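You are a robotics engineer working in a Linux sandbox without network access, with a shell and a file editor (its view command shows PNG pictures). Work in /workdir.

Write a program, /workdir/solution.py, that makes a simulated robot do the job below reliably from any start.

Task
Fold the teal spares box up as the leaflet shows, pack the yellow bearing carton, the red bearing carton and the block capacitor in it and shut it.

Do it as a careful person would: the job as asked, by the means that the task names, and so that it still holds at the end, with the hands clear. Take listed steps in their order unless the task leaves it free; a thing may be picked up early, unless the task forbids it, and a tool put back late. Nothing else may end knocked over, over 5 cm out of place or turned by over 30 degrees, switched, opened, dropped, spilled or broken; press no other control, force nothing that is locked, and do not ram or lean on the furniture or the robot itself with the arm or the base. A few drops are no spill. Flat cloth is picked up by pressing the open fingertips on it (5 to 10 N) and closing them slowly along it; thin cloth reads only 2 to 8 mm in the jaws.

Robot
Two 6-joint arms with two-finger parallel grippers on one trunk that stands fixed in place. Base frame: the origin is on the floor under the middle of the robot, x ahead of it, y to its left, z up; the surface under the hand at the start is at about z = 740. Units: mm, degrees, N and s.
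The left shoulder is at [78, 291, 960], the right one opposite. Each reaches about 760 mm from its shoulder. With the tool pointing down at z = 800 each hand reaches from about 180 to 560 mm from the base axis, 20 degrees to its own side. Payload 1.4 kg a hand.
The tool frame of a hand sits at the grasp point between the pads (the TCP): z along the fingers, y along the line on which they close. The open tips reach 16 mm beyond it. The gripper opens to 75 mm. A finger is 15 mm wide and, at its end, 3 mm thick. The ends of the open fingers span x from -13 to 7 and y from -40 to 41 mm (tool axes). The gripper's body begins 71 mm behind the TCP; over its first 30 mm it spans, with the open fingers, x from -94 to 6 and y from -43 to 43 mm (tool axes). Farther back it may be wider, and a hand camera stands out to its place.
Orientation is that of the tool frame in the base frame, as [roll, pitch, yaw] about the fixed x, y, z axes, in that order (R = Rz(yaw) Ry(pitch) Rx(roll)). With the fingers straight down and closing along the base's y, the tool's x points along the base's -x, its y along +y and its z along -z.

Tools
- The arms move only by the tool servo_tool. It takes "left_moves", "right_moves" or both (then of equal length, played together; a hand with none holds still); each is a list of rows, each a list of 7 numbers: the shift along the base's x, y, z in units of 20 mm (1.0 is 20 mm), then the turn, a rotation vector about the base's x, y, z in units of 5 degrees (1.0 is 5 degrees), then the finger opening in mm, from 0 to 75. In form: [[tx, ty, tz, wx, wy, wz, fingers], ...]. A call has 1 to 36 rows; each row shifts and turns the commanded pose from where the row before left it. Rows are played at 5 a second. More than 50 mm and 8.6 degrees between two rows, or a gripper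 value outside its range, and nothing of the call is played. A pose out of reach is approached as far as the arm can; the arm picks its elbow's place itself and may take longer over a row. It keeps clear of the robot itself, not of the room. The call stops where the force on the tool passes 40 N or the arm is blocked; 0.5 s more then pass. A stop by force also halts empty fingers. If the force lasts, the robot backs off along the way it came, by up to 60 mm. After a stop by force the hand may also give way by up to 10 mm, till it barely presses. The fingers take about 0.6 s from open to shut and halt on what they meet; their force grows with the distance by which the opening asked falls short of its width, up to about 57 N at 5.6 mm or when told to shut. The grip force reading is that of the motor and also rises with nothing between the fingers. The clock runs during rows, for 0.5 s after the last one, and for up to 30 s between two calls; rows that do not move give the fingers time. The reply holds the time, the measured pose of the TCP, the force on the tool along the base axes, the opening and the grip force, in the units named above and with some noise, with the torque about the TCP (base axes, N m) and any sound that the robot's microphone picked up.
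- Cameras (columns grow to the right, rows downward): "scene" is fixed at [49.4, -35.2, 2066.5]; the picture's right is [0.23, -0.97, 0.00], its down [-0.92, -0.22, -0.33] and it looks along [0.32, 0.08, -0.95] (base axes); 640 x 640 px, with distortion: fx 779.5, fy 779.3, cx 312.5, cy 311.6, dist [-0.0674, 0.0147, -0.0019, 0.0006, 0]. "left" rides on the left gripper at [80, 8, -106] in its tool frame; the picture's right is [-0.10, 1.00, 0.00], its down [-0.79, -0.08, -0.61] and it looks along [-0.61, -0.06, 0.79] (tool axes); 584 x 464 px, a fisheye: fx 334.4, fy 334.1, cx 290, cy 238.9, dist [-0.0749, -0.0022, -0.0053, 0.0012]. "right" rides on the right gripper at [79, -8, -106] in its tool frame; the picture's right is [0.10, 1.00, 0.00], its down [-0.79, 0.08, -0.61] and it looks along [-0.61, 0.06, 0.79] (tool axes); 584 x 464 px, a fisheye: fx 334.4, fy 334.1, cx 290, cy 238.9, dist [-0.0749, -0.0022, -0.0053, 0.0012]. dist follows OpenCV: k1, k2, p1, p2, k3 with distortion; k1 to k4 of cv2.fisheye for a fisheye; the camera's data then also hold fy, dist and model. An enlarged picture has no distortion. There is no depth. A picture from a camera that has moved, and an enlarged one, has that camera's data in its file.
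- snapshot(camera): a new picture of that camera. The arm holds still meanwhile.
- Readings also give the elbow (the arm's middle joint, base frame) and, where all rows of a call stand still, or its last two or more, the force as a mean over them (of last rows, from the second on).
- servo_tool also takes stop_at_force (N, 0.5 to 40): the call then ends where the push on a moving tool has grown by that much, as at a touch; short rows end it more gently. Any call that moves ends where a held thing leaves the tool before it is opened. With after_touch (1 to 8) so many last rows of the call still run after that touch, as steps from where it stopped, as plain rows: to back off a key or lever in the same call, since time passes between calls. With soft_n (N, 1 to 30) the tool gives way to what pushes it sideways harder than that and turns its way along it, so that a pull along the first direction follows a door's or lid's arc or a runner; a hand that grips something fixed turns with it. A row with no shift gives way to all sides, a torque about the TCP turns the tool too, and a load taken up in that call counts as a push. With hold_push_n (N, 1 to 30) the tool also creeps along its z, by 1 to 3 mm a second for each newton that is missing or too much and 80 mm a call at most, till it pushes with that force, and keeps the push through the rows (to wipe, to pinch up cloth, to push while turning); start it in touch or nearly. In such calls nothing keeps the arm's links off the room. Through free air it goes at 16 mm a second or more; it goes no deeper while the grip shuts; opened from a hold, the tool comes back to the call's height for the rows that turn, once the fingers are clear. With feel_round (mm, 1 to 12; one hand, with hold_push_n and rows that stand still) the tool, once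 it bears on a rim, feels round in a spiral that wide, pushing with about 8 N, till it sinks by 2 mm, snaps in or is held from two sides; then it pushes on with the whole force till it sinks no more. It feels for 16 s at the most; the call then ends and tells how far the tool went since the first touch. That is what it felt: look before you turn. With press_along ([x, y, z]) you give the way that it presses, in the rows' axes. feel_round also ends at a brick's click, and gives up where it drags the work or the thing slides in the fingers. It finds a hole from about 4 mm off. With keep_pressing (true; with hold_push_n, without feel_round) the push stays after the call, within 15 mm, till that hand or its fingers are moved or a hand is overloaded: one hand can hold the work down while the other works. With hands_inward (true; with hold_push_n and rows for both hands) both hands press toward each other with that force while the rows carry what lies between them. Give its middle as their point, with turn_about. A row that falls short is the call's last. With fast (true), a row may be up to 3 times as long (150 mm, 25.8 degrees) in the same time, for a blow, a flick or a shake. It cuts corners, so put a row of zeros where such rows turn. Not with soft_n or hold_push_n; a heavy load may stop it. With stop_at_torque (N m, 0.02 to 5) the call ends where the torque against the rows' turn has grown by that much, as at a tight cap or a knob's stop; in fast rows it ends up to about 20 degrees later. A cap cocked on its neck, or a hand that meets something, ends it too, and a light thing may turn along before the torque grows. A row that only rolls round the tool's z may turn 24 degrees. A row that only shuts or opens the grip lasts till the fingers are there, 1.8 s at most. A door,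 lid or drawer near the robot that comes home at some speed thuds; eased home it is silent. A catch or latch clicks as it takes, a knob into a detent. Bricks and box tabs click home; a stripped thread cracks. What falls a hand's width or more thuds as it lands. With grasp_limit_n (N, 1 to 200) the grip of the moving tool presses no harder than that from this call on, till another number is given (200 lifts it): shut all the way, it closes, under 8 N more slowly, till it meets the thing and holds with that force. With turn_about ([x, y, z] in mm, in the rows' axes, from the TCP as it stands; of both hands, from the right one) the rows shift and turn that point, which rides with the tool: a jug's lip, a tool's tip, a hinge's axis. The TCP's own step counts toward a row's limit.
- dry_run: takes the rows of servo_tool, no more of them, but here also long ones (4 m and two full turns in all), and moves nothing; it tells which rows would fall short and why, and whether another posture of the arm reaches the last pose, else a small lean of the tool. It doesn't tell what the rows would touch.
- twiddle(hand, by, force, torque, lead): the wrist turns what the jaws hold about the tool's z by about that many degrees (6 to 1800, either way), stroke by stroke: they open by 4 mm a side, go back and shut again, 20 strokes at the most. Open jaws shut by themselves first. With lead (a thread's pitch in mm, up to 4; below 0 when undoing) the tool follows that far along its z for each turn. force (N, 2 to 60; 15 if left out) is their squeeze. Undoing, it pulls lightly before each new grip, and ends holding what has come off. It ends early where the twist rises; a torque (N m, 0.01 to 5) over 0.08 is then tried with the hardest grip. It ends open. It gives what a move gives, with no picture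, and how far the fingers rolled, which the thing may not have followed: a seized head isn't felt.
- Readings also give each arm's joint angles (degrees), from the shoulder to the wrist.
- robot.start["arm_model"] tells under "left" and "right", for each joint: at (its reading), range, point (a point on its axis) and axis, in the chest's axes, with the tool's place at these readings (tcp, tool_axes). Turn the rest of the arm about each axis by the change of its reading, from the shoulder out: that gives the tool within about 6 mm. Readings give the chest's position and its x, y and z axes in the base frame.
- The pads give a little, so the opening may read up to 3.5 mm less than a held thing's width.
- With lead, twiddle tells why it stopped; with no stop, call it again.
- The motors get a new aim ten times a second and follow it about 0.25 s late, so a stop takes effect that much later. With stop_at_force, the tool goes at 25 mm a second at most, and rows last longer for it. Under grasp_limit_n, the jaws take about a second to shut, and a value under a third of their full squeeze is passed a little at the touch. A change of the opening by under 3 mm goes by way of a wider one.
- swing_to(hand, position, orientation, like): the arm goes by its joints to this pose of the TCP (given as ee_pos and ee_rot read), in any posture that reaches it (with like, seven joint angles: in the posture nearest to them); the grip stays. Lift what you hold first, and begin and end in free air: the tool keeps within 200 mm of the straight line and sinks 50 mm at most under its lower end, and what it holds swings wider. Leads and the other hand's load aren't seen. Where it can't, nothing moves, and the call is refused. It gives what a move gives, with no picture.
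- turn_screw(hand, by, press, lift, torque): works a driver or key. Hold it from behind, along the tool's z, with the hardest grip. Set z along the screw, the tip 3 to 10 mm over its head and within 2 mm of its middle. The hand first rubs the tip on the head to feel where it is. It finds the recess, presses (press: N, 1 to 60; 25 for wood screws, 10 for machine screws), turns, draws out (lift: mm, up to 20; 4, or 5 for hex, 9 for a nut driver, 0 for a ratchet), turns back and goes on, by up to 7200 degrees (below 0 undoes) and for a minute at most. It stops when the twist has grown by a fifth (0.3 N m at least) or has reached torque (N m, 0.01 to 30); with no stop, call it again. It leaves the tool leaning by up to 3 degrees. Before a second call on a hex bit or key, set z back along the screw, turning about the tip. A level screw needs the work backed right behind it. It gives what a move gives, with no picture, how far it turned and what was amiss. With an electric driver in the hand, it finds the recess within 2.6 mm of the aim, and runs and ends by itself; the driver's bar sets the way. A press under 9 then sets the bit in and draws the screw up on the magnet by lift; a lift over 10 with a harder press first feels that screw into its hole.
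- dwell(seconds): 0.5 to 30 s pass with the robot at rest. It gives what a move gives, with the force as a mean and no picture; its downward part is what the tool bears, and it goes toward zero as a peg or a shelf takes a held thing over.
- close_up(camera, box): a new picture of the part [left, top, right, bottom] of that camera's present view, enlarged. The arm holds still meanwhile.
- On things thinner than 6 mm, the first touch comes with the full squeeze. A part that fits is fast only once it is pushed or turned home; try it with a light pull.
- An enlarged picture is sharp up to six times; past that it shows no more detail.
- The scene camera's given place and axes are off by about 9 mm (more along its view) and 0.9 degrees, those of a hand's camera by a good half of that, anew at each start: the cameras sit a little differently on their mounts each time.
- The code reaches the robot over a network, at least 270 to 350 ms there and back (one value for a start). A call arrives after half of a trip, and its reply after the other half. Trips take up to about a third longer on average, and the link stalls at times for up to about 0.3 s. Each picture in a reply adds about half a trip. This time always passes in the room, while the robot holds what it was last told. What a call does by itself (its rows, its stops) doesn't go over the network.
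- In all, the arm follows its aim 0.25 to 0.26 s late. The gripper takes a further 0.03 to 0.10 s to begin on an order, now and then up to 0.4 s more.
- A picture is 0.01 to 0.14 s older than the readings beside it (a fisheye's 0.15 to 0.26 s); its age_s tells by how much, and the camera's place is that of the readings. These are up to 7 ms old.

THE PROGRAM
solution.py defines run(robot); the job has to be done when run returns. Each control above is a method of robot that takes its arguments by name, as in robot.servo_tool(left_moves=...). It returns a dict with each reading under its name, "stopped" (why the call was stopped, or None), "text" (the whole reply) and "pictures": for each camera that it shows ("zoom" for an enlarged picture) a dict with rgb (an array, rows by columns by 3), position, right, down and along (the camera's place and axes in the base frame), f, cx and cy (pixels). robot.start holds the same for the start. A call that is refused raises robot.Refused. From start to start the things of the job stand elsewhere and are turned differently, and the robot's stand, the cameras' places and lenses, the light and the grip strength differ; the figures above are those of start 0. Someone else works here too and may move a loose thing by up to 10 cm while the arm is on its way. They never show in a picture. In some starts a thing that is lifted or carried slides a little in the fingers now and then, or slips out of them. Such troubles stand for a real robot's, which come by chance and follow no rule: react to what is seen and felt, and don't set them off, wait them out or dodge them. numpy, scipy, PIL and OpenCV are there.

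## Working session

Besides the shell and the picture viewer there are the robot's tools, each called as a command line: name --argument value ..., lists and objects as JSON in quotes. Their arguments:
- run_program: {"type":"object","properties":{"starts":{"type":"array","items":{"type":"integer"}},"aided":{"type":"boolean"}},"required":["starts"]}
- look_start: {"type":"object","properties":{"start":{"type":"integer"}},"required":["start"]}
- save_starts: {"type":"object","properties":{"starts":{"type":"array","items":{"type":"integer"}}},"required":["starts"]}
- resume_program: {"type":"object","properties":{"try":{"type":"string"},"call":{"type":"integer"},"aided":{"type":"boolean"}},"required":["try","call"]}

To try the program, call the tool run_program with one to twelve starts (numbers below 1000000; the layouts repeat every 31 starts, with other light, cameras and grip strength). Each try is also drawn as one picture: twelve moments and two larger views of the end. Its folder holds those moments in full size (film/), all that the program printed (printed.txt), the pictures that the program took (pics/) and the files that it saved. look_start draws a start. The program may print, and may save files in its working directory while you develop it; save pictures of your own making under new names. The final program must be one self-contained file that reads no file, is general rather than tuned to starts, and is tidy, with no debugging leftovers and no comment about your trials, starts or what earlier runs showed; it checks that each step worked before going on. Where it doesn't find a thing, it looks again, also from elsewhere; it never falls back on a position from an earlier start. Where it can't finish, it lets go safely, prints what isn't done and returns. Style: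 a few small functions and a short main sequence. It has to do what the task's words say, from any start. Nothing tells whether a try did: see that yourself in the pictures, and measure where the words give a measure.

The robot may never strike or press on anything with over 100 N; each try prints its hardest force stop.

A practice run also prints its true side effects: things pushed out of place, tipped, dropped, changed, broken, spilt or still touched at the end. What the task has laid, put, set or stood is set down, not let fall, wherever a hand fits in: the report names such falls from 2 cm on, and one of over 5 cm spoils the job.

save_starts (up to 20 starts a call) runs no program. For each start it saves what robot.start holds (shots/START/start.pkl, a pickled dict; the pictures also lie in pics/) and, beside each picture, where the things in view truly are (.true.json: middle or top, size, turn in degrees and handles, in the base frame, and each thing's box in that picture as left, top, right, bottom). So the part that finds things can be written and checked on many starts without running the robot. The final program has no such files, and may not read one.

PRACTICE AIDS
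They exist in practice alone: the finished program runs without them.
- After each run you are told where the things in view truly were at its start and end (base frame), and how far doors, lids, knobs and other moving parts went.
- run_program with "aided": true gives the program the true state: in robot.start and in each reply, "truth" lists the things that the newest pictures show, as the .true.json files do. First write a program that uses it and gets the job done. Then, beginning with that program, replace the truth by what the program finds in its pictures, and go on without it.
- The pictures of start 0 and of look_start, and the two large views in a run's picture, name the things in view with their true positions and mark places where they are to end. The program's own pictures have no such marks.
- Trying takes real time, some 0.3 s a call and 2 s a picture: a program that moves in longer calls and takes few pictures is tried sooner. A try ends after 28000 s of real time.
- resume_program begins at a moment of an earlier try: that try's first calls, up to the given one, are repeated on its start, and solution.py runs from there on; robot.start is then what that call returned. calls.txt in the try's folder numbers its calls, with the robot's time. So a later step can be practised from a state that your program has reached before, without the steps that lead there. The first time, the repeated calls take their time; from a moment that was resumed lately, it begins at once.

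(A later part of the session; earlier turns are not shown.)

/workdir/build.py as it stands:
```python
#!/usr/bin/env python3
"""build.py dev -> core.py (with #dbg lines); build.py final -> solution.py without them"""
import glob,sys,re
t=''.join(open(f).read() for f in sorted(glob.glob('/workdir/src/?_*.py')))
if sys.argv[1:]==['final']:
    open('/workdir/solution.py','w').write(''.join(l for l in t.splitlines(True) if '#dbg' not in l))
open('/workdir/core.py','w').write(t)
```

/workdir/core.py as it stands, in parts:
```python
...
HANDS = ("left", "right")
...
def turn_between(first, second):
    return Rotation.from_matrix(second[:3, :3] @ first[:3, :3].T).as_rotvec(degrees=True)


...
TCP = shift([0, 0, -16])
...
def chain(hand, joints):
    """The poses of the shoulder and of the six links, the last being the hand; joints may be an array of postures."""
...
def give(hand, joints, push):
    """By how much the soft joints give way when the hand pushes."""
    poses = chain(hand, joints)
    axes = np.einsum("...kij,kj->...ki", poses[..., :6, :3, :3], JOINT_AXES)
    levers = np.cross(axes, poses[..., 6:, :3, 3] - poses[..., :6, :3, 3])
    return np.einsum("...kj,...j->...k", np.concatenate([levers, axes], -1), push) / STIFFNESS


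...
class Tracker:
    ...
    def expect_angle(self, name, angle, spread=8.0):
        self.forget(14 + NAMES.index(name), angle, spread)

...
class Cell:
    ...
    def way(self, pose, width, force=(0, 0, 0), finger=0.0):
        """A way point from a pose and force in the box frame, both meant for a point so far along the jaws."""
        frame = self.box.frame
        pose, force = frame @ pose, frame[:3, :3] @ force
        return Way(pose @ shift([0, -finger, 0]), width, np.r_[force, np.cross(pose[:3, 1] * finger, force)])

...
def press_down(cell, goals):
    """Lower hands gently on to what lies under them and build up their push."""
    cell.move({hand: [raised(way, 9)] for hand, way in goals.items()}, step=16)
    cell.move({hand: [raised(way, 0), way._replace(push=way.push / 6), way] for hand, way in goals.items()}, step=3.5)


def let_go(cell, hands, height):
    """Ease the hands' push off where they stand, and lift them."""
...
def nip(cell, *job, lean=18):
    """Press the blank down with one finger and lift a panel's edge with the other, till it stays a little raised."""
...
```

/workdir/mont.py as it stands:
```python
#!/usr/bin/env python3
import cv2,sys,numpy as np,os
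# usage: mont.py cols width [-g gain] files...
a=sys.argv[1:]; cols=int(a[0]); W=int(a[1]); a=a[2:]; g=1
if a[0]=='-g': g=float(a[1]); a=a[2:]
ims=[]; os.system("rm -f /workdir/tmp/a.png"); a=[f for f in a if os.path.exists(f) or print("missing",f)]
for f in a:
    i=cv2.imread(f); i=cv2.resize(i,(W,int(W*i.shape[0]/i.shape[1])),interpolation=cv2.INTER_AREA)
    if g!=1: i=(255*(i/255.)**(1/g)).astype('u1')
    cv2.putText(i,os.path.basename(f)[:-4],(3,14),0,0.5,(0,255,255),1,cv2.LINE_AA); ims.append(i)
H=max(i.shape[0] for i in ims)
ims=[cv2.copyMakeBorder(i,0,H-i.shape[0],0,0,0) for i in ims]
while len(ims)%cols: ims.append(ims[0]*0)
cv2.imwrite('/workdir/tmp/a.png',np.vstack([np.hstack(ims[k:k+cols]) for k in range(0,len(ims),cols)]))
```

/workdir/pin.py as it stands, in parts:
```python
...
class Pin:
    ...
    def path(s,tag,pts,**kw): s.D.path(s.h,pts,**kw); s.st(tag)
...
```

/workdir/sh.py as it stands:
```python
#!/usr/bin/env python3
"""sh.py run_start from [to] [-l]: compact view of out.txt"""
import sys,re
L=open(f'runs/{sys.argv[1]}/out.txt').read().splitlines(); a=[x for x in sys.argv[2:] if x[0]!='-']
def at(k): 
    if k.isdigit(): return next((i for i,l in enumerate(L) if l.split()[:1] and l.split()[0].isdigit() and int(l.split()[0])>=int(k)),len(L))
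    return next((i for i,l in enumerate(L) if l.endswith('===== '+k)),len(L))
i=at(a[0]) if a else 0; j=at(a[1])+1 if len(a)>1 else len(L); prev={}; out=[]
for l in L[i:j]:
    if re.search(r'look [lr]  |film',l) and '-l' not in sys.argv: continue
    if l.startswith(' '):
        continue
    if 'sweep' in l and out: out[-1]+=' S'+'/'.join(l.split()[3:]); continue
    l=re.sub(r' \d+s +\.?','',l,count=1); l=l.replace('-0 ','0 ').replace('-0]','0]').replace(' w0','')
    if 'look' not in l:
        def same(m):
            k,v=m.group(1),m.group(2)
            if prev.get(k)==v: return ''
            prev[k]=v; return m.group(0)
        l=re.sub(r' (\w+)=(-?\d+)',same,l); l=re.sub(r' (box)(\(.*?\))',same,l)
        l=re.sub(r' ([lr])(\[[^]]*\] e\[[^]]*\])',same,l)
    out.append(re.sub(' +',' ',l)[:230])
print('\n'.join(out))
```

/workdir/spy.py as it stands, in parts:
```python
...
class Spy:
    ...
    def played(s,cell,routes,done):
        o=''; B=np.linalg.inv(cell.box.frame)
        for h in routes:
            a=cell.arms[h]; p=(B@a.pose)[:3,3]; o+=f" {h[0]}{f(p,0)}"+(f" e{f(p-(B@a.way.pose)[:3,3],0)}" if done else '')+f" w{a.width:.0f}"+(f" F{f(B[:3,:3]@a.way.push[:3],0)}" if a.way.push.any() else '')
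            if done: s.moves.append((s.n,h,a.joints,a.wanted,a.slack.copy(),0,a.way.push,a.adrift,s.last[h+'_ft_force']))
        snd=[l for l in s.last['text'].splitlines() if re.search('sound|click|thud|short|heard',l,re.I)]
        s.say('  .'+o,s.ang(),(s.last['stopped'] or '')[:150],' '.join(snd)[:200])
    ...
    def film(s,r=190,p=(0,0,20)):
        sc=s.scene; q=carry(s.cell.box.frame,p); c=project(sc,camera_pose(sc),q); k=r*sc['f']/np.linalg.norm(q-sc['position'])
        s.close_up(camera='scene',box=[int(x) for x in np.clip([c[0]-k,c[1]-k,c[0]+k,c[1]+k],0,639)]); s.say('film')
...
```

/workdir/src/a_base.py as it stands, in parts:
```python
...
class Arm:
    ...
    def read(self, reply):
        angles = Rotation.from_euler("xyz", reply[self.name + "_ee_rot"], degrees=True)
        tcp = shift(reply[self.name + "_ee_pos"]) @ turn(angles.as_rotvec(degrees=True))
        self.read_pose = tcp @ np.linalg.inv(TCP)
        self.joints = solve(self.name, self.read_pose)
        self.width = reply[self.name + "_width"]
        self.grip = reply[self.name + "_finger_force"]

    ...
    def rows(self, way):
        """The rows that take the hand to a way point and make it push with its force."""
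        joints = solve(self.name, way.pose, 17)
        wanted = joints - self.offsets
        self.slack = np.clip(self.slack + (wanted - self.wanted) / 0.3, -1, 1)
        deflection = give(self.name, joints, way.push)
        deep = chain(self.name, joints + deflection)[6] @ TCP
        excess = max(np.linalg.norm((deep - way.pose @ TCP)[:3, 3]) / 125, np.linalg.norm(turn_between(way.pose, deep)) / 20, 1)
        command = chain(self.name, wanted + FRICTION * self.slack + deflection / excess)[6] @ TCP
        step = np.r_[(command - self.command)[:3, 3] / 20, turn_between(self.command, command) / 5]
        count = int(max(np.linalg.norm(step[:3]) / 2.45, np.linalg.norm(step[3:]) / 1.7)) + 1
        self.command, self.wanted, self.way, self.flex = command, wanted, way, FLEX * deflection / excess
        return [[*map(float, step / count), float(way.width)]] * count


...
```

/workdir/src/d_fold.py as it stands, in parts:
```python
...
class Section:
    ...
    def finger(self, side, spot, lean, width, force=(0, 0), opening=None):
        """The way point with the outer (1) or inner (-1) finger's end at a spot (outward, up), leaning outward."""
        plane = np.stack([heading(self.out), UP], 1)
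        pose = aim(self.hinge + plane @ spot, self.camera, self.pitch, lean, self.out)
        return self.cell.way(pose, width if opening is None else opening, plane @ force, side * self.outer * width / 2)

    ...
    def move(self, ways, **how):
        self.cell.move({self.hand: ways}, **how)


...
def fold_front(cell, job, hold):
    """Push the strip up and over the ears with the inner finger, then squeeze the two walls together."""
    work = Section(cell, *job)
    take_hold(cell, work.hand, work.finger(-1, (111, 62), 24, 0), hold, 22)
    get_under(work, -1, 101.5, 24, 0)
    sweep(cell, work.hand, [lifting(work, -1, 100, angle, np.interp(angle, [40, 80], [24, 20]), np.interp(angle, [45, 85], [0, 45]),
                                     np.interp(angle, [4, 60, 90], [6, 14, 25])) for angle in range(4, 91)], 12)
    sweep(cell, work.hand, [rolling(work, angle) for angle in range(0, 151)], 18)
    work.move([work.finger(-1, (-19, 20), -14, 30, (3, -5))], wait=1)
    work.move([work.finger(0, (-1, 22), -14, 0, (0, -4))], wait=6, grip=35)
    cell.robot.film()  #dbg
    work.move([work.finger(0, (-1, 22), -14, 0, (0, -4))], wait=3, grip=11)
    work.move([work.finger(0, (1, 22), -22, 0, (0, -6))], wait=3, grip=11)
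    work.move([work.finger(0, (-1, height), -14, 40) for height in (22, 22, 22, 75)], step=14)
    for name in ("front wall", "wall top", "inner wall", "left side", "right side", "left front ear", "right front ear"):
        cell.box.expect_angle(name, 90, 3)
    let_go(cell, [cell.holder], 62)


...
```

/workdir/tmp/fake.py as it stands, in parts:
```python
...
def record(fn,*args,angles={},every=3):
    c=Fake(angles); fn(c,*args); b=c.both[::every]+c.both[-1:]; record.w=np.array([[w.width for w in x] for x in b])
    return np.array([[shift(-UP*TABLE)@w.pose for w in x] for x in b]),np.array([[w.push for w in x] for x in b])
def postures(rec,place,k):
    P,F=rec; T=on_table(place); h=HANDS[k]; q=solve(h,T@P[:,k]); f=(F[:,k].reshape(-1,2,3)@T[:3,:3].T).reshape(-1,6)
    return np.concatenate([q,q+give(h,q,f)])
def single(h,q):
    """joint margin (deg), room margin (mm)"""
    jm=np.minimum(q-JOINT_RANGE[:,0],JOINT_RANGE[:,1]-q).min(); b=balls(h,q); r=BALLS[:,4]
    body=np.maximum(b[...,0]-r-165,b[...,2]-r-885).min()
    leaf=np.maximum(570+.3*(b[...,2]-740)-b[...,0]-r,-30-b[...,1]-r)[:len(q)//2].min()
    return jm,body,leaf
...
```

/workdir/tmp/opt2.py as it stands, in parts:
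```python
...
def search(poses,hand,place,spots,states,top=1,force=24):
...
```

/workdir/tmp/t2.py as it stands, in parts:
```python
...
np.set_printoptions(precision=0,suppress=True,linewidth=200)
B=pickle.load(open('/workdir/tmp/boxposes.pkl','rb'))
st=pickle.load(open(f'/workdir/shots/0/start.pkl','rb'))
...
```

```bash
cd /workdir; ./mont.py 2 600 runs/029_start53/pics/{238_zoom,239_left,249_right,256_zoom}.png; python3 - <<'E'
import pickle,numpy as np,sys
sys.path.insert(0,'/workdir'); import core
np.set_printoptions(precision=1,suppress=True,linewidth=200)
L,M=pickle.load(open('runs/029_start53/log.pkl','rb'))
for m in M[-8:]:
    if m[1]=='right': print(m[0],m[1],m[2],m[3],m[6][:3],m[8],core.give('right',m[2],m[6]))
E
```

```text
207 right [18.2 52.4 65.6 67.  -3.9 97.1] [18.2 52.3 65.8 66.7 -3.5 97.5] [0. 0. 0.] [-1.3, 0.0, 0.8] [0. 0. 0. 0. 0. 0.]
208 right [18.  53.4 65.9 65.7 -3.4 97.3] [18.2 53.3 66.1 65.4 -3.5 97.5] [  0.   0. -18.] [0.9, 0.3, 20.7] [ 0.   5.4  2.6 -1.4  4.6  0.4]
209 right [18.  53.5 65.7 65.8 -3.2 96.9] [18.  53.  65.7 65.7 -3.6 97.3] [  0.   0. -23.] [-9.8, -1.1, 22.1] [ 0.   6.5  3.  -4.5  6.4  0.3]
210 right [18.1 53.  66.9 64.8 -3.7 97. ] [18.1 52.5 66.8 65.2 -3.6 97.3] [ -1.   -0.1 -23. ] [2.7, 2.4, 20.4] [ 0.1  6.6  3.2 -3.1  6.4  0.1]
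211 right [20.3 37.4 97.3 29.4  1.1 98.8] [20.3 36.9 97.1 30.8  1.5 98.9] [ -6.   -0.8 -25. ] [-2.8, 0.2, 1.8] [ 0.6  7.9  5.9 13.   3.8 -2.8]
213 right [20.5 27.9 93.  44.5  1.7 98.8] [20.3 27.9 92.8 43.3  1.1 98.8] [0. 0. 0.] [7.0, 3.1, -2.4] [0. 0. 0. 0. 0. 0.]
```

View /workdir/tmp/a.png

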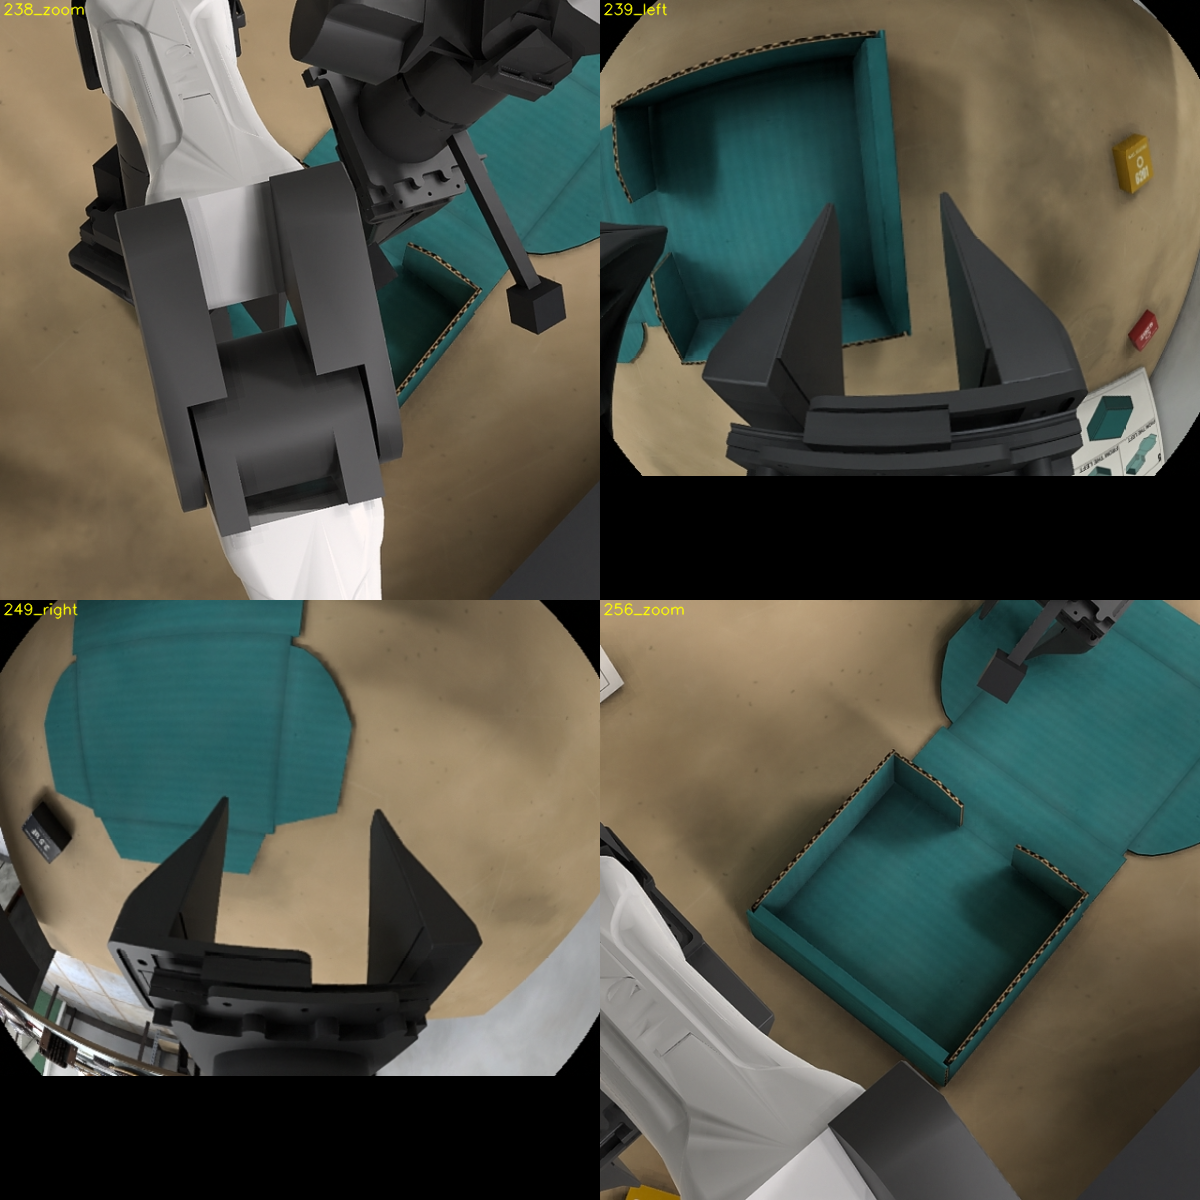

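```bash
cd /workdir; grep -l "blocked" runs/*/out.txt; python3 - <<'E'
import pickle,numpy as np,sys,glob
sys.path.insert(0,'/workdir'); from core import *
np.set_printoptions(precision=1,suppress=True,linewidth=200)
R=[]
for f in sorted(glob.glob('runs/02[3-9]*/log.pkl')):
    L,M=pickle.load(open(f,'rb'))
    for m in M:
        if np.linalg.norm(m[6][:3])<10: continue
        h,q=m[1],m[2]; d=give(h,q,m[6]); a=chain(h,q)[6]; b=chain(h,q+d)[6]
        ex=max(np.linalg.norm((b@TCP-a@TCP)[:3,3])/125,np.linalg.norm(turn_between(a,b))/20,1); d=d/ex; b=chain(h,q+d)[6]
        R.append((f[5:17],m[0],h[0],d,np.linalg.norm((b@TCP-a@TCP)[:3,3]),np.linalg.norm(turn_between(a,b)),ex,np.linalg.norm(m[6][:3]),m[8]))
for key in (lambda r:abs(r[3]).max(),lambda r:r[4],lambda r:r[6]):
    for r in sorted(R,key=key)[-6:]: print(r[0],r[1],r[2],r[3],*np.round(r[4:8],1),r[8])
    print()
E
```

```text
runs/019_start51/out.txt
runs/021_start82/out.txt
runs/023_start82/out.txt
runs/029_start53/out.txt
027_start53/ 31 r [  0.3   4.8   0.7 -15.2   3.    3.2] 64.7 10.7 1.0 25.7 [-4.6, -5.3, 21.7]
028_start22/ 31 r [  0.3   5.    0.8 -15.3   2.8   3.2] 65.5 10.6 1.0 25.7 [-1.8, -3.2, 22.5]
028_start53/ 31 r [  0.3   4.9   0.7 -15.4   3.    3.2] 65.9 10.9 1.0 25.7 [-5.1, -4.6, 22.3]
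026_start20/ 206 l [ -1.1   4.5   0.6 -15.7   8.1  -3.6] 74.7 14.6 1.0 25.7 [0.5, 3.0, 21.0]
028_start82/ 164 l [ -1.1   4.6   0.7 -16.1   7.7  -3.7] 76.3 14.5 1.0 25.7 [-5.8, 8.9, 23.0]
026_start51/ 205 l [ -1.1   4.4   0.5 -16.5   7.8  -3.7] 77.7 15.3 1.0 25.7 [4.6, 1.9, 20.0]

024_start113 116 l [-1.3  7.8  4.6  7.4  0.4  0.3] 125.2 19.8 1.0 20.4 [1.0, 2.7, 18.5]
024_start22/ 268 l [ 0.   7.7  4.3  6.3 -2.   0.8] 125.2 18.4 1.0 20.0 [-0.5, 1.3, 20.8]
024_start22/ 269 l [ 0.   7.7  4.3  6.3 -2.   0.8] 125.2 18.4 1.0 20.0 [0.0, 0.5, 18.9]
024_start82/ 123 l [-1.4  7.7  4.6  7.6  0.8  0.3] 125.2 20.0 1.0 20.5 [8.7, -2.0, 18.5]
024_start22/ 272 l [-0.3  7.7  4.3  6.6 -1.5  0.8] 125.3 18.6 1.1 20.0 [-1.1, 2.6, 19.6]
023_start82/ 87 l [-1.4  7.7  4.6  7.5  0.7  0.3] 125.3 19.8 1.1 20.5 [3.5, -0.2, 19.7]

026_start53/ 234 r [ 0.3  6.   4.5  8.9  3.8 -2. ] 111.8 20.0 1.2 25.7 [2.8, -1.3, 14.1]
024_start22/ 270 l [-2.1  6.9  4.2  8.5  2.5  0.1] 125.0 20.0 1.2 21.2 [9.0, -3.1, 17.3]
024_start22/ 271 l [-2.2  6.8  4.2  8.6  2.8  0. ] 124.3 20.0 1.3 21.4 [4.6, 0.1, 17.0]
029_start53/ 211 r [ 0.4  5.8  4.3  9.5  2.7 -2. ] 113.1 20.0 1.4 25.7 [-2.8, 0.2, 1.8]
023_start82/ 83 l [-2.9  5.8  3.9  9.5  4.8 -0.4] 115.4 20.1 1.6 24.3 [5.5, 4.0, 14.8]
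023_start82/ 84 l [-3.1  5.6  3.8  9.6  5.1 -0.5] 114.6 20.1 1.6 25.2 [7.1, 2.3, 14.5]
```

```bash
cd /workdir; grep -h "blocked" runs/019_start51/out.txt runs/021_start82/out.txt runs/023_start82/out.txt | cut -c1-300; grep -B3 "blocked" runs/023_start82/out.txt | cut -c1-200 | head -5; grep -h "^23[2-5] " runs/026_start53/out.txt | cut -c1-200
```

```text
71 139s   . r[46 -19 12] e[16 1 9] w0 F[0 0 -24] box(356,80,1,-83,t0)  stopped in row 9 (right hand): the arm was blocked (hand on something outside); the commanded pose is now the measured one 
core.Trouble: the move was stopped: stopped in row 9 (right hand): the arm was blocked (hand on something outside); the commanded pose is now the measured one
60 128s   . l[204 -26 6] e[4 4 4] w0 F[0 0 -24] box(367,14,1,-81,t0) lf=97  stopped in row 8 (left hand): the arm was blocked (hand on something outside); the commanded pose is now the measured one 
core.Trouble: a move was stopped: stopped in row 8 (left hand): the arm was blocked (hand on something outside); the commanded pose is now the measured one
114 233s   . r[220 0 7] e[-6 0 -5] w0 F[-1 -0 -4] l[199 -16 11] e[60 -16 9] w0 F[1 0 -20] box(363,39,1,-85,t0) rlw=93 llw=79  stopped in row 9 (left hand): the arm was blocked (hand on something outside); the commanded pose is now the measured one 
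core.Trouble: a move was stopped: stopped in row 9 (left hand): the arm was blocked (hand on something outside); the commanded pose is now the measured one
112 228s   . r[234 -0 19] e[-60 -0 10] w0 F[-15 -0 0] l[178 -13 4] e[39 -13 1] w0 F[15 0 -20] box(363,48,1,-84,t0) rlw=93 llw=79   
113 229s   . r[221 -1 26] e[-70 -1 10] w0 F[-17 -0 -1] l[198 -24 5] e[59 -25 2] w0 F[17 0 -20] box(362,34,1,-85,t0) rlw=93 llw=79   
113 229s    sweep 11 103 1.0
114 233s   . r[220 0 7] e[-6 0 -5] w0 F[-1 -0 -4] l[199 -16 11] e[60 -16 9] w0 F[1 0 -20] box(363,39,1,-85,t0) rlw=93 llw=79  stopped in row 9 (left hand): the arm was blocked (hand on something outsi
--
232 452s   . r[199 85 5] e[-1 -0 0] w66 F[0 0 -23] box(362,33,1,-83,t0) lbe=76 wt=27 rbe=76 iw=73 ls=81 fw=51   
233 455s   . r[199 83 4] e[-1 1 -0] w60 F[-0 -1 -23] box(363,33,1,-83,t0) lbe=76 wt=27 rbe=76 iw=73 ls=80 fw=51   
234 458s   . r[200 72 10] e[-0 -8 -5] w26 F[-0 -6 -25] box(363,33,1,-83,t0) llw=10 lbe=76 rbe=76 wt=27 iw=72 ls=80 fw=51   
235 461s   . r[199 80 58] e[-1 0 -2] w75 box(362,33,1,-84,t0) llw=10 lbe=76 wt=27 rbe=76 iw=72 ls=80 fw=51   
```

```bash
cd /workdir/tmp; cat > q9.py <<'E'
from fake import *
np.set_printoptions(precision=1)
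def nipinfo(name,pl,lean=18):
    for h in HANDS:
        for k in (90,-90):
            for p in (-8,0,8):
                P,F=record(lambda c:nip(c,name,h,k,p,lean=lean),every=1); i=HANDS.index(h); ok=np.abs(P[:,i,2,3])<70; ok&=np.abs(P[:,i,:3,3]).sum(1)>1
                rec=(P[ok],F[ok]); q=postures(rec,pl,i); n=len(q)//2; s=single(h,q)
                a,b=chain(h,q[:n])[:,6]@TCP,chain(h,q[n:])[:,6]@TCP
                d=np.linalg.norm((a-b)[:,:3,3],axis=1).max(); t=max(np.linalg.norm(turn_between(x,y)) for x,y in zip(a,b))
                if s[0]>0: print(name,pl,h,k,p,np.round(s),round(d),round(t))
for a in eval(sys.argv[1]): nipinfo(*a)
E
python3 q9.py "[(n,(360,85,-82)) for n in ('left wing','right wing','flap')]+[('right side',(390,-60,-45)),('left side',(362,-28,-25)),('inner wall',(360,45,-82),32)]"
```

```text
left wing (360, 85, -82) right 90 -8 [ 17. 130.  78.] 163 29
left wing (360, 85, -82) right 90 0 [ 13. 126.  55.] 162 29
left wing (360, 85, -82) right 90 8 [  9. 124.  48.] 156 28
left wing (360, 85, -82) right -90 -8 [ 15. 119.  62.] 129 22
left wing (360, 85, -82) right -90 0 [ 21. 115.  60.] 139 24
left wing (360, 85, -82) right -90 8 [ 25. 108.  57.] 150 27
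right wing (360, 85, -82) right 90 -8 [ 28.  32. 179.] 66 11
right wing (360, 85, -82) right 90 0 [ 33.  28. 173.] 58 10
right wing (360, 85, -82) right 90 8 [ 37.  25. 167.] 63 11
right wing (360, 85, -82) right -90 -8 [ 11.  41. 148.] 78 15
right wing (360, 85, -82) right -90 0 [  6.  43. 153.] 74 14
right wing (360, 85, -82) right -90 8 [  2.  46. 159.] 67 12
flap (360, 85, -82) right -90 -8 [ 23. 136.  64.] 70 8
flap (360, 85, -82) right -90 0 [ 34. 115.  89.] 62 7
flap (360, 85, -82) right -90 8 [ 46.  87. 116.] 60 9
right side (390, -60, -45) left -90 8 [  8.  50. 144.] 115 15
right side (390, -60, -45) right 90 -8 [ 24.  -4. 192.] 74 14
right side (390, -60, -45) right 90 0 [ 21.   5. 178.] 74 14
right side (390, -60, -45) right 90 8 [ 18.  17. 164.] 72 13
right side (390, -60, -45) right -90 -8 [ 27.  72. 109.] 65 12
right side (390, -60, -45) right -90 0 [ 29.  53. 129.] 65 12
right side (390, -60, -45) right -90 8 [ 30.  34. 144.] 70 13
left side (362, -28, -25) left 90 -8 [  8. 115.  64.] 85 6
left side (362, -28, -25) left 90 0 [ 24. 103.  80.] 78 7
left side (362, -28, -25) left 90 8 [37. 81. 95.] 78 11
left side (362, -28, -25) right 90 0 [ 3. 77. 80.] 146 25
left side (362, -28, -25) right 90 8 [13. 54. 95.] 156 27
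left side (362, -28, -25) right -90 -8 [ 15.  28. 134.] 170 30
left side (362, -28, -25) right -90 0 [ 12.  40. 114.] 168 29
left side (362, -28, -25) right -90 8 [ 8. 55. 94.] 162 28
inner wall (360, 45, -82) left 90 -8 [ 24.  84. 107.] 80 15
inner wall (360, 45, -82) left 90 0 [ 32.  59. 136.] 72 13
inner wall (360, 45, -82) left 90 8 [ 40.  31. 160.] 67 13
```

```bash
cd /workdir; python3 - <<'E'
p='src/a_base.py'; s=open(p).read()
s=s.replace("/ 125, np.linalg.norm(turn_between(way.pose, deep)) / 20, 1)","/ 108, np.linalg.norm(turn_between(way.pose, deep)) / 18, 1)")
open(p,'w').write(s)
p='src/d_fold.py'; s=open(p).read()
s=s.replace('''    cell.robot.film()  #dbg
    work.move([work.finger(0, (-1, 22), -14, 0, (0, -4))], wait=3, grip=11)
    work.move([work.finger(0, (1, 22), -22, 0, (0, -6))], wait=3, grip=11)
    work.move([work.finger(0, (-1, height), -14, 40) for height in (22, 22, 22, 75)], step=14)
''','''    work.move([work.finger(0, (1, 22), -22, 0, (0, -7))], wait=3, grip=20)
    work.move([work.finger(0, (-1, height), -14, 40) for height in (22, 22, 22, 75)], step=14)
    work.move([work.finger(0, (-6.5, 75), 0, 0)], step=14, wait=2)
    press_down(cell, {work.hand: work.finger(0, (-6.5, 52), 0, 0, (0, -10))})
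    for force in (16, 22, 27):
        work.move([work.finger(0, (-6.5, 51), 0, 0, (0, -force))], wait=4)
    let_go(cell, HANDS, 62)
''').replace('''        cell.box.expect_angle(name, 90, 3)
    let_go(cell, [cell.holder], 62)
''','''        cell.box.expect_angle(name, 90, 1)
''')
open(p,'w').write(s)
p='spy.py'; s=open(p).read()
s=s.replace("snd=[l for l in s.last['text'].splitlines() if re.search('sound|click|thud|short|heard',l,re.I)]","snd=[l for l in s.last['text'].splitlines() if re.search('sound|click|thud|short|heard|snap|micro',l,re.I)]+[k for k in s.last if not re.match('left_|right_|time|text|stopped|pictures|truth|chest',k)]")
open(p,'w').write(s)
E
./build.py
```

```text
(no output)
```

resume_program --try "028_start53" --call 169 --aided true

```text
start 53: the program ran to its end; ended at 635 s after 107 calls; force stops 0; side effects: none; picture: runs/030_start53/film.png
truly, at the start (base frame, mm): teal spares box middle [483.0, 2.0, 741.0], turned -157.0 degrees; bearing carton middle [335.0, 324.0, 748.0], turned 118.0 degrees; teal spares box inside top [484.0, 0.0, 743.0], turned -157.0 degrees; bearing carton middle [542.0, 443.0, 748.0], turned -41.0 degrees; block capacitor middle [280.0, -210.0, 750.0], turned 137.0 degrees; teal spares box right side middle [391.0, -38.0, 741.0], turned to -0.0 degrees (shut 90.0, open 0.0); teal spares box right back ear middle [428.0, -125.0, 741.0], turned to 0.0 degrees (shut 90.0, open 0.0); teal spares box right front ear middle [353.0, 52.0, 741.0], turned to -0.0 degrees (shut 90.0, open 0.0); teal spares box inner wall middle [425.0, 140.0, 741.0], turned to 0.0 degrees (shut 90.0, open 0.0); teal spares box right lid wing middle [474.0, -208.0, 741.0], turned to 0.0 degrees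 (shut 90.0, open 0.0); teal spares box wall top middle [435.0, 115.0, 741.0], turned to -0.0 degrees (shut 90.0, open 0.0); teal spares box back wall middle [521.0, -86.0, 741.0], turned to -0.0 degrees (shut 90.0, open 0.0); teal spares box front wall middle [446.0, 90.0, 741.0], turned to -0.0 degrees (shut 90.0, open 0.0); teal spares box lid middle [556.0, -170.0, 741.0], turned to 0.0 degrees (shut 90.0, open 0.0); teal spares box left front ear middle [538.0, 131.0, 741.0], turned to -0.0 degrees (shut 90.0, open 0.0); teal spares box left side middle [576.0, 41.0, 741.0], turned to -0.0 degrees (shut 90.0, open 0.0)
truly, at the end (base frame, mm): teal spares box middle [356.0, 76.0, 742.0], turned -174.0 degrees; bearing carton middle [335.0, 324.0, 748.0], turned 118.0 degrees; teal spares box inside top [357.0, 74.0, 743.0], turned -174.0 degrees; bearing carton middle [542.0, 443.0, 748.0], turned -41.0 degrees; block capacitor middle [259.0, -202.0, 750.0], turned 131.0 degrees; teal spares box lid flap middle [383.0, -195.0, 746.0], turned to 12.2 degrees (shut 90.0, open 0.0); teal spares box back wall middle [366.0, -20.0, 742.0], turned to -0.0 degrees (shut 90.0, open 0.0); teal spares box left back ear middle [413.0, 12.0, 766.0], turned to 88.0 degrees (shut 90.0, open 0.0); teal spares box right back ear middle [314.0, 2.0, 766.0], turned to 88.2 degrees (shut 90.0, open 0.0); teal spares box lid middle [375.0, -110.0, 742.0], turned to -0.0 degrees (shut 90.0, open 0.0); teal spares box left lid wing middle [445.0, -106.0, 760.0], turned to 94.3 degrees (shut 90.0, open 0.0); teal spares box right lid wing middle [286.0, -121.0, 745.0], turned to 12.3 degrees (shut 90.0, open 0.0); teal spares box left side middle [433.0, 83.0, 766.0], turned to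 89.5 degrees (shut 90.0, open 0.0); teal spares box right side middle [280.0, 68.0, 766.0], turned to 89.3 degrees (shut 90.0, open 0.0); teal spares box wall top middle [350.0, 144.0, 790.0], turned to 79.8 degrees (shut 90.0, open 0.0); teal spares box inner wall middle [350.0, 140.0, 767.0], turned to 99.3 degrees (shut 90.0, open 0.0)
truly, parts that move: teal spares box right side turns from 90 (shut) to 0 (open) degrees: -0 at the start, -0 to 90 on the way, 89.3 at the end; teal spares box right back ear turns from 90 (shut) to 0 (open) degrees: 0 at the start, 0 to 88.3 on the way, 88.2 at the end; teal spares box right front ear turns from 90 (shut) to 0 (open) degrees: -0 at the start, -0 to 93.4 on the way, 89.6 at the end; teal spares box inner wall turns from 90 (shut) to 0 (open) degrees: 0 at the start, 0 to 111.3 on the way, 99.3 at the end; teal spares box right lid wing turns from 90 (shut) to 0 (open) degrees: 0 at the start, 0 to 32.4 on the way, 12.3 at the end; teal spares box wall top turns from 90 (shut) to 0 (open) degrees: -0 at the start, -0 to 97.3 on the way, 79.8 at the end; teal spares box back wall turns from 90 (shut) to 0 (open) degrees: -0 at the start, -0.1 to 0.4 on the way, -0 at the end; teal spares box front wall turns from 90 (shut) to 0 (open) degrees: -0 at the start, -0 to 90.6 on the way, 89.5 at the end
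```

```bash
cd /workdir; ./sh.py 030_start53 188 | cut -c1-200 | grep -v "look" | head -90
```

```text
188 l[-68 1 32] e[-7 1 3] w36 F[-4 0 -3] r[34 -1 7] e[1 0 4] F[2 0 -22] box(364,31,0,-83,t0) wt=88 iw=48 fw=87 lfe=89 rbe=88 rfe=89 lbe=88 rs=89 ls=89 left joints allow a turn about the tool's z of ri
189 l[-72 0 25] e[-5 0 0] w30 F[-3 0 -5] F[2 0 -22] iw=59 wt=97 fw=89 lfe=90 rfe=90 rs=90 ls=90 left joints allow a turn about the tool's z of right joints allow a turn about the tool's z of
190 l[-77 -1 27] e[-6 -1 3] w13 F[0 0 -4] r[34 -1 6] e[2 0 3] F[0 0 -22] box(365,31,0,-83,t0) wt=69 iw=111 fw=90 rs=89 left joints allow a turn about the tool's z of right joints allow a turn about th
191 l[-77 -1 27] e[-5 -1 4] w17 F[0 0 -7] r[35 -1 6] e[2 0 3] F[0 0 -22] wt=80 iw=100 heard: click, click left joints allow a turn about the tool's z of right joints allow a turn about the tool's z of
192 l[-71 2 78] e[-1 2 1] w40 r[34 -1 6] e[2 0 3] F[0 0 -22] iw=99 ls=89 left joints allow a turn about the tool's z of right joints allow a turn about the tool's z of
193 l[-67 1 77] e[-2 1 0] F[0 0 -22] left joints allow a turn about the tool's z of right joints allow a turn about the tool's z of
194 l[-66 -1 64] e[-1 -1 2] F[0 0 -22] left joints allow a turn about the tool's z of right joints allow a turn about the tool's z of
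195 l[-65 7 34] e[0 7 -20] F[0 0 -10] F[0 0 -22] left joints allow a turn about the tool's z of right joints allow a turn about the tool's z of
196 l[-62 12 25] e[3 12 -28] F[0 0 -16] F[0 0 -22] left joints allow a turn about the tool's z of right joints allow a turn about the tool's z of
197 l[-59 16 15] e[6 16 -37] F[0 0 -22] F[0 0 -22] left joints allow a turn about the tool's z of right joints allow a turn about the tool's z of
198 l[-58 19 12] e[7 19 -41] F[0 0 -27] F[0 0 -22] left joints allow a turn about the tool's z of right joints allow a turn about the tool's z of
199 l[-58 18 116] e[0 -1 1] r[32 -2 63] e[-2 -1 -1] box(365,32,0,-83,t0) left joints allow a turn about the tool's z of right joints allow a turn about the tool's z of
201===== front
201drag left side left 90 0 45.0
202 l[-1 75 73] e[-1 -1 -2] w51 r[319 -80 147] e[-2 3 2] w74 left joints allow a turn about the tool's z of right joints allow a turn about the tool's z of
204 l[0 78 28] e[0 2 2] w51 left joints allow a turn about the tool's z of
205 l[-1 77 26] e[-1 1 0] w2 box(365,33,1,-84,t0) left joints allow a turn about the tool's z of
206 l[-47 77 26] e[0 1 0] w2 box(359,77,1,-83,t0) ls=90 left joints allow a turn about the tool's z of
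207 l[-1 78 75] e[-1 2 0] w40 left joints allow a turn about the tool's z of
208===== W
209 r[198 84 62] e[-2 0 1] w66 l[-204 -5 145] e[2 -1 0] w75 left joints allow a turn about the tool's z of right joints allow a turn about the tool's z of
211 r[198 83 10] e[-2 0 0] w66 right joints allow a turn about the tool's z of
212 r[199 85 5] e[-1 1 3] w66 F[0 0 -18] right joints allow a turn about the tool's z of
212felt [1.1 1.3 3.3] [0.1 0.2 0.3]
213 r[199 85 5] e[0 0 1] w66 F[0 0 -23] right joints allow a turn about the tool's z of
214 r[197 83 5] e[-2 1 0] w59 F[0 -1 -23] box(360,77,1,-83,t0) right joints allow a turn about the tool's z of
215 r[198 75 10] e[-1 -5 -5] w27 F[0 -6 -25] box(359,77,1,-84,t0) llw=11 right joints allow a turn about the tool's z of
216 r[201 80 60] e[1 0 1] w75 box(358,77,1,-84,t0) right joints allow a turn about the tool's z of
217 r[199 122 65] e[-1 -1 0] l[198 -28 66] e[-2 2 1] left joints allow a turn about the tool's z of right joints allow a turn about the tool's z of
219 l[200 -29 13] e[0 1 1] left joints allow a turn about the tool's z of
220 l[203 -31 5] e[3 -1 2] F[0 0 -20] left joints allow a turn about the tool's z of
222 r[200 121 12] e[0 -2 0] l[201 -29 4] e[2 -1 2] F[0 0 -20] left joints allow a turn about the tool's z of right joints allow a turn about the tool's z of
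223 r[200 121 6] e[0 -2 3] F[0 0 -2] F[0 0 -20] left joints allow a turn about the tool's z of right joints allow a turn about the tool's z of
224 r[199 113 16] e[-1 0 5] F[0 -14 0] l[200 -27 4] e[0 1 1] F[0 7 -20] llw=24 left joints allow a turn about the tool's z of right joints allow a turn about the tool's z of
225 r[199 112 20] e[-1 1 2] F[0 -15 -1] l[200 -27 4] e[1 1 1] F[0 8 -20] llw=30 left joints allow a turn about the tool's z of right joints allow a turn about the tool's z of S11/12/1.0
226 r[199 108 25] e[-1 3 -1] F[0 -10 -1] l[201 -28 5] e[1 1 2] F[0 5 -20] llw=38 left joints allow a turn about the tool's z of right joints allow a turn about the tool's z of S23/20/0.9
227 r[199 104 30] e[-1 3 0] F[0 -9 -1] F[0 4 -20] llw=47 left joints allow a turn about the tool's z of right joints allow a turn about the tool's z of S31/28/1.0
228 r[199 99 33] e[-1 2 0] F[0 -8 -1] l[201 -27 5] e[1 1 2] F[0 4 -20] llw=56 left joints allow a turn about the tool's z of right joints allow a turn about the tool's z of S39/36/1.1
229 r[199 93 37] e[-1 1 1] F[0 -7 -1] l[201 -28 5] e[1 1 2] F[0 3 -20] llw=66 left joints allow a turn about the tool's z of right joints allow a turn about the tool's z of S47/46/1.1
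230 r[199 82 40] e[-1 -1 3] F[0 -6 -1] F[0 3 -20] llw=82 left joints allow a turn about the tool's z of right joints allow a turn about the tool's z of S57/57/1.1
231 r[199 68 36] e[-1 -5 2] F[0 -5 -1] l[201 -28 4] e[1 1 2] F[0 3 -20] llw=106 left joints allow a turn about the tool's z of right joints allow a turn about the tool's z of S68/74/1.1
232 r[199 58 32] e[-1 -1 1] F[0 -4 -2] F[0 2 -20] llw=125 left joints allow a turn about the tool's z of right joints allow a turn about the tool's z of S85/86/0.9
233 r[198 52 27] e[-2 0 1] F[0 -3 -3] l[201 -28 5] e[1 0 2] F[0 2 -20] llw=141 left joints allow a turn about the tool's z of right joints allow a turn about the tool's z of S97/97/0.8
234 r[198 48 21] e[-2 1 2] F[0 -2 -3] l[201 -29 4] e[2 0 2] F[0 1 -20] llw=154 left joints allow a turn about the tool's z of right joints allow a turn about the tool's z of S108/105/0.8
235 r[198 46 15] e[-2 1 1] F[0 -2 -4] l[202 -30 4] e[2 -2 1] F[0 1 -20] llw=166 left joints allow a turn about the tool's z of right joints allow a turn about the tool's z of S116/114/0.9
236 r[199 45 12] e[-1 1 -1] F[0 -2 -7] l[201 -29 4] e[2 0 2] F[0 1 -20] llw=172 left joints allow a turn about the tool's z of right joints allow a turn about the tool's z of
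237 r[199 98 73] e[-1 1 0] l[202 -29 5] e[2 -1 2] F[0 0 -20] llw=94 left joints allow a turn about the tool's z of right joints allow a turn about the tool's z of
238 l[201 -29 63] e[-1 0 -1] left joints allow a turn about the tool's z of
240===== left_wing
241 l[-209 -4 149] e[0 3 4] w75 left joints allow a turn about the tool's z of
242 r[199 -82 60] e[-1 1 -1] w67 right joints allow a turn about the tool's z of
244 r[199 -84 10] e[-1 -1 0] w67 right joints allow a turn about the tool's z of
245 r[200 -83 4] e[0 0 2] w67 F[0 0 -18] right joints allow a turn about the tool's z of
245felt [0.1 -0.3 1.8] [0.2 -0.1 0.2]
246 r[201 -86 3] e[1 -2 0] w67 F[0 0 -23] right joints allow a turn about the tool's z of
247 r[201 -83 3] e[0 -2 -1] w60 F[0 1 -23] box(356,77,1,-84,t0) right joints allow a turn about the tool's z of
248 r[201 -81 16] e[0 -2 1] w57 F[0 6 -25] rlw=32 right joints allow a turn about the tool's z of
249 r[198 -80 59] e[-2 -1 -1] w75 box(357,77,1,-84,t0) rlw=11 right joints allow a turn about the tool's z of
250 r[199 -124 65] e[-1 -1 0] l[200 12 65] e[0 2 0] left joints allow a turn about the tool's z of right joints allow a turn about the tool's z of
252 l[199 10 13] e[-1 0 1] left joints allow a turn about the tool's z of
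253 l[200 11 5] e[0 1 3] F[0 0 -20] left joints allow a turn about the tool's z of
255 r[200 -124 12] e[0 -2 0] l[201 10 5] e[0 0 2] F[0 0 -20] left joints allow a turn about the tool's z of right joints allow a turn about the tool's z of
256 r[195 -122 13] e[-5 1 10] F[0 0 -2] F[0 0 -20] left joints allow a turn about the tool's z of right joints allow a turn about the tool's z of
257 r[194 -114 19] e[-6 0 7] F[0 14 0] l[202 8 5] e[1 -1 3] F[0 -7 -20] rlw=20 left joints allow a turn about the tool's z of right joints allow a turn about the tool's z of
258 r[202 -31 51] e[2 79 32] F[0 15 -1] l[202 8 5] e[1 -2 3] F[0 -8 -20] rlw=12 left joints allow a turn about the tool's z of right joints allow a turn about the tool's z of S11/96/1.0
259 r[206 -39 15] e[6 9 -5] F[0 2 -3] l[201 9 5] e[0 -1 2] F[0 -1 -20] left joints allow a turn about the tool's z of right joints allow a turn about the tool's z of S107/117/0.8
260 r[207 -39 9] e[7 5 -4] F[0 2 -7] F[0 -1 -20] left joints allow a turn about the tool's z of right joints allow a turn about the tool's z of
261 r[199 -96 72] e[-1 1 -1] F[0 0 -20] left joints allow a turn about the tool's z of right joints allow a turn about the tool's z of
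262 l[204 8 65] e[3 -1 0] box(357,76,1,-84,t0) left joints allow a turn about the tool's z of
264===== right_wing
265 r[264 -3 59] e[0 -3 -2] w67 l[-208 -4 144] e[0 1 -1] w75 left joints allow a turn about the tool's z of right joints allow a turn about the tool's z of
267 r[262 -2 11] e[-2 -2 0] w67 right joints allow a turn about the tool's z of
268 r[264 0 5] e[-1 0 3] w67 F[0 0 -18] right joints allow a turn about the tool's z of
268felt [-0.5 0.7 2.8] [0.1 0.1 0.2]
269 r[263 -1 5] e[0 0 0] w67 F[0 0 -23] right joints allow a turn about the tool's z of
270 r[262 0 5] e[1 0 1] w62 F[-1 0 -23] box(357,75,1,-84,t0) right joints allow a turn about the tool's z of
271 r[258 -2 17] e[-1 -2 1] w59 F[-6 0 -25] lf=34 right joints allow a turn about the tool's z of
272 r[261 -2 59] e[0 -2 -1] w75 box(356,76,1,-84,t0) lf=12 right joints allow a turn about the tool's z of
273 r[304 -2 61] e[0 -2 -1] l[140 0 66] e[0 0 1] left joints allow a turn about the tool's z of right joints allow a turn about the tool's z of
274TROUBLE the box does not show as expected
276 l[140 0 85] e[1 0 0] w16 r[303 -2 84] e[-1 0 -1] w16 left joints allow a turn about the tool's z of right joints allow a turn about the tool's z of
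```

```bash
cd /workdir
python3 - <<'E'
p='spy.py'; s=open(p).read()
s=s.replace("+[k for k in s.last if not re.match('left_|right_|time|text|stopped|pictures|truth|chest',k)]","")
open(p,'w').write(s)
p='src/d_fold.py'; s=open(p).read()
s=s.replace('''    work.move([work.finger(0, (-6.5, 75), 0, 0)], step=14, wait=2)
    press_down(cell, {work.hand: work.finger(0, (-6.5, 52), 0, 0, (0, -10))})
    for force in (16, 22, 27):
        work.move([work.finger(0, (-6.5, 51), 0, 0, (0, -force))], wait=4)
    let_go(cell, HANDS, 62)
''','''    let_go(cell, [cell.holder], 62)
''')
open(p,'w').write(s)
import pickle,json,numpy as np
B=pickle.load(open('tmp/boxposes.pkl','rb'))
for i in range(31):
    T={}
    for c in ('scene','left','right'):
        import glob
        for f in glob.glob(f'shots/{i}/pics/*{c}.true.json'):
            j=json.load(open(f)); 
            for t in (j if isinstance(j,list) else j.get('things',j)):
                if 'box' not in t['name']: T[t['name'][:7]+str(t.get('size'))]=(np.round(t['centre'][:2]).astype(int).tolist(),round(t['yaw']))
    print(i,np.round(np.r_[B[i][0][:2],B[i][1]]).astype(int).tolist(),*[f'{k[7:]}{v[0]}' for k,v in sorted(T.items())])
E
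ls tmp | tr '\n' ' '
```

```text
0 [426, -35, 20] [40.0, 40.0, 17.0][488, 198] [43.0, 43.0, 17.0][477, 281] [47.0, 40.0, 20.0][535, -254]
1 [337, -52, -94] [40.0, 40.0, 17.0][315, 234] [43.0, 43.0, 17.0][486, 214] [47.0, 40.0, 20.0][556, -289]
2 [373, -83, -75] [40.0, 40.0, 17.0][370, 264] [43.0, 43.0, 17.0][503, 168] [47.0, 40.0, 20.0][595, -90]
3 [350, -139, 52] [40.0, 40.0, 17.0][588, 133] [43.0, 43.0, 17.0][298, 204] [47.0, 40.0, 20.0][705, -292]
4 [298, 12, 1] [40.0, 40.0, 17.0][424, 192] [43.0, 43.0, 17.0][545, 183] [47.0, 40.0, 20.0][391, -162]
5 [311, 77, -27] [40.0, 40.0, 17.0][379, 251] [43.0, 43.0, 17.0][510, 153] [47.0, 40.0, 20.0][515, -318]
6 [363, -48, -18] [40.0, 40.0, 17.0][486, 194] [43.0, 43.0, 17.0][450, 261] [47.0, 40.0, 20.0][470, -304]
7 [367, 101, 14] [40.0, 40.0, 17.0][366, 276] [43.0, 43.0, 17.0][508, 351] [47.0, 40.0, 20.0][449, -144]
8 [490, -126, 100] [40.0, 40.0, 17.0][505, 255] [43.0, 43.0, 17.0][604, 102] [47.0, 40.0, 20.0][397, -317]
9 [306, -44, -84] [40.0, 40.0, 17.0][220, 192] [43.0, 43.0, 17.0][538, 162] [47.0, 40.0, 20.0][430, -473]
10 [461, 64, -64] [40.0, 40.0, 17.0][610, 295] [43.0, 43.0, 17.0][472, 277] [47.0, 40.0, 20.0][399, -334]
11 [301, -67, 3] [40.0, 40.0, 17.0][217, 287] [43.0, 43.0, 17.0][518, 201] [47.0, 40.0, 20.0][539, -318]
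12 [463, 41, -30] [40.0, 40.0, 17.0][507, 311] [43.0, 43.0, 17.0][501, 194] [47.0, 40.0, 20.0][284, -86]
13 [425, -50, -10] [40.0, 40.0, 17.0][650, 260] [43.0, 43.0, 17.0][395, 227] [47.0, 40.0, 20.0][459, -247]
14 [415, -161, -47] [40.0, 40.0, 17.0][527, 192] [43.0, 43.0, 17.0][427, 266] [47.0, 40.0, 20.0][395, -395]
15 [472, -115, -19] [40.0, 40.0, 17.0][400, 142] [43.0, 43.0, 17.0][489, 52] [47.0, 40.0, 20.0][240, -287]
16 [327, -21, -12] [40.0, 40.0, 17.0][244, 212] [43.0, 43.0, 17.0][434, 222] [47.0, 40.0, 20.0][376, -274]
17 [419, -137, -21] [40.0, 40.0, 17.0][489, 119] [43.0, 43.0, 17.0][559, 155] [47.0, 40.0, 20.0][615, -359]
18 [343, -24, -104] [40.0, 40.0, 17.0][475, 174] [43.0, 43.0, 17.0][595, 101] [47.0, 40.0, 20.0][723, -255]
19 [427, -17, 54] [40.0, 40.0, 17.0][607, 349] [43.0, 43.0, 17.0][432, 289] [47.0, 40.0, 20.0][571, -164]
20 [403, -59, -131] [40.0, 40.0, 17.0][419, 452] [43.0, 43.0, 17.0][552, 269] [47.0, 40.0, 20.0][418, -336]
21 [295, 31, 12] [40.0, 40.0, 17.0][273, 284] [43.0, 43.0, 17.0][428, 211] [47.0, 40.0, 20.0][531, -145]
22 [484, 2, -67] [40.0, 40.0, 17.0][335, 324] [43.0, 43.0, 17.0][542, 443] [47.0, 40.0, 20.0][280, -210]
23 [467, -171, 5] [40.0, 40.0, 17.0][292, 84] [43.0, 43.0, 17.0][400, 79] [47.0, 40.0, 20.0][462, -390]
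24 [338, 85, -8] [40.0, 40.0, 17.0][390, 416] [43.0, 43.0, 17.0][352, 239] [47.0, 40.0, 20.0][492, -229]
25 [415, 31, -20] [40.0, 40.0, 17.0][606, 188] [43.0, 43.0, 17.0][510, 224] [47.0, 40.0, 20.0][733, -196]
26 [324, -62, 2] [40.0, 40.0, 17.0][445, 252] [43.0, 43.0, 17.0][433, 146] [47.0, 40.0, 20.0][558, -224]
27 [382, -102, -98] [40.0, 40.0, 17.0][483, 325] [43.0, 43.0, 17.0][498, 165] [47.0, 40.0, 20.0][584, -357]
28 [424, -132, 74] [40.0, 40.0, 17.0][466, 344] [43.0, 43.0, 17.0][370, 194] [47.0, 40.0, 20.0][573, -312]
29 [498, -47, -52] [40.0, 40.0, 17.0][275, -6] [43.0, 43.0, 17.0][483, 138] [47.0, 40.0, 20.0][421, -384]
30 [319, -86, -13] [40.0, 40.0, 17.0][411, 148] [43.0, 43.0, 17.0][548, 320] [47.0, 40.0, 20.0][657, -267]
a.png blk.py boxposes.pkl cal1.pkl cal1.py cal2.py col.pkl col.py col2.py colp.pkl exp_ratchet.py fake.py fr.py geo.py lay.py o1.txt o2.txt opt1.py opt2.py opt3.py opt4.py opt5.py ortho.py ortho_all.py ov.png ov.py plan.py plan2.py q1.py q2.py q3.py q4.py q5.py q6.py q7.py q8.py q9.py r1.pkl r2.pkl reach.py s1.py s2.py show.py solid.py stiff.py t1.py t2.py tips.py 
```

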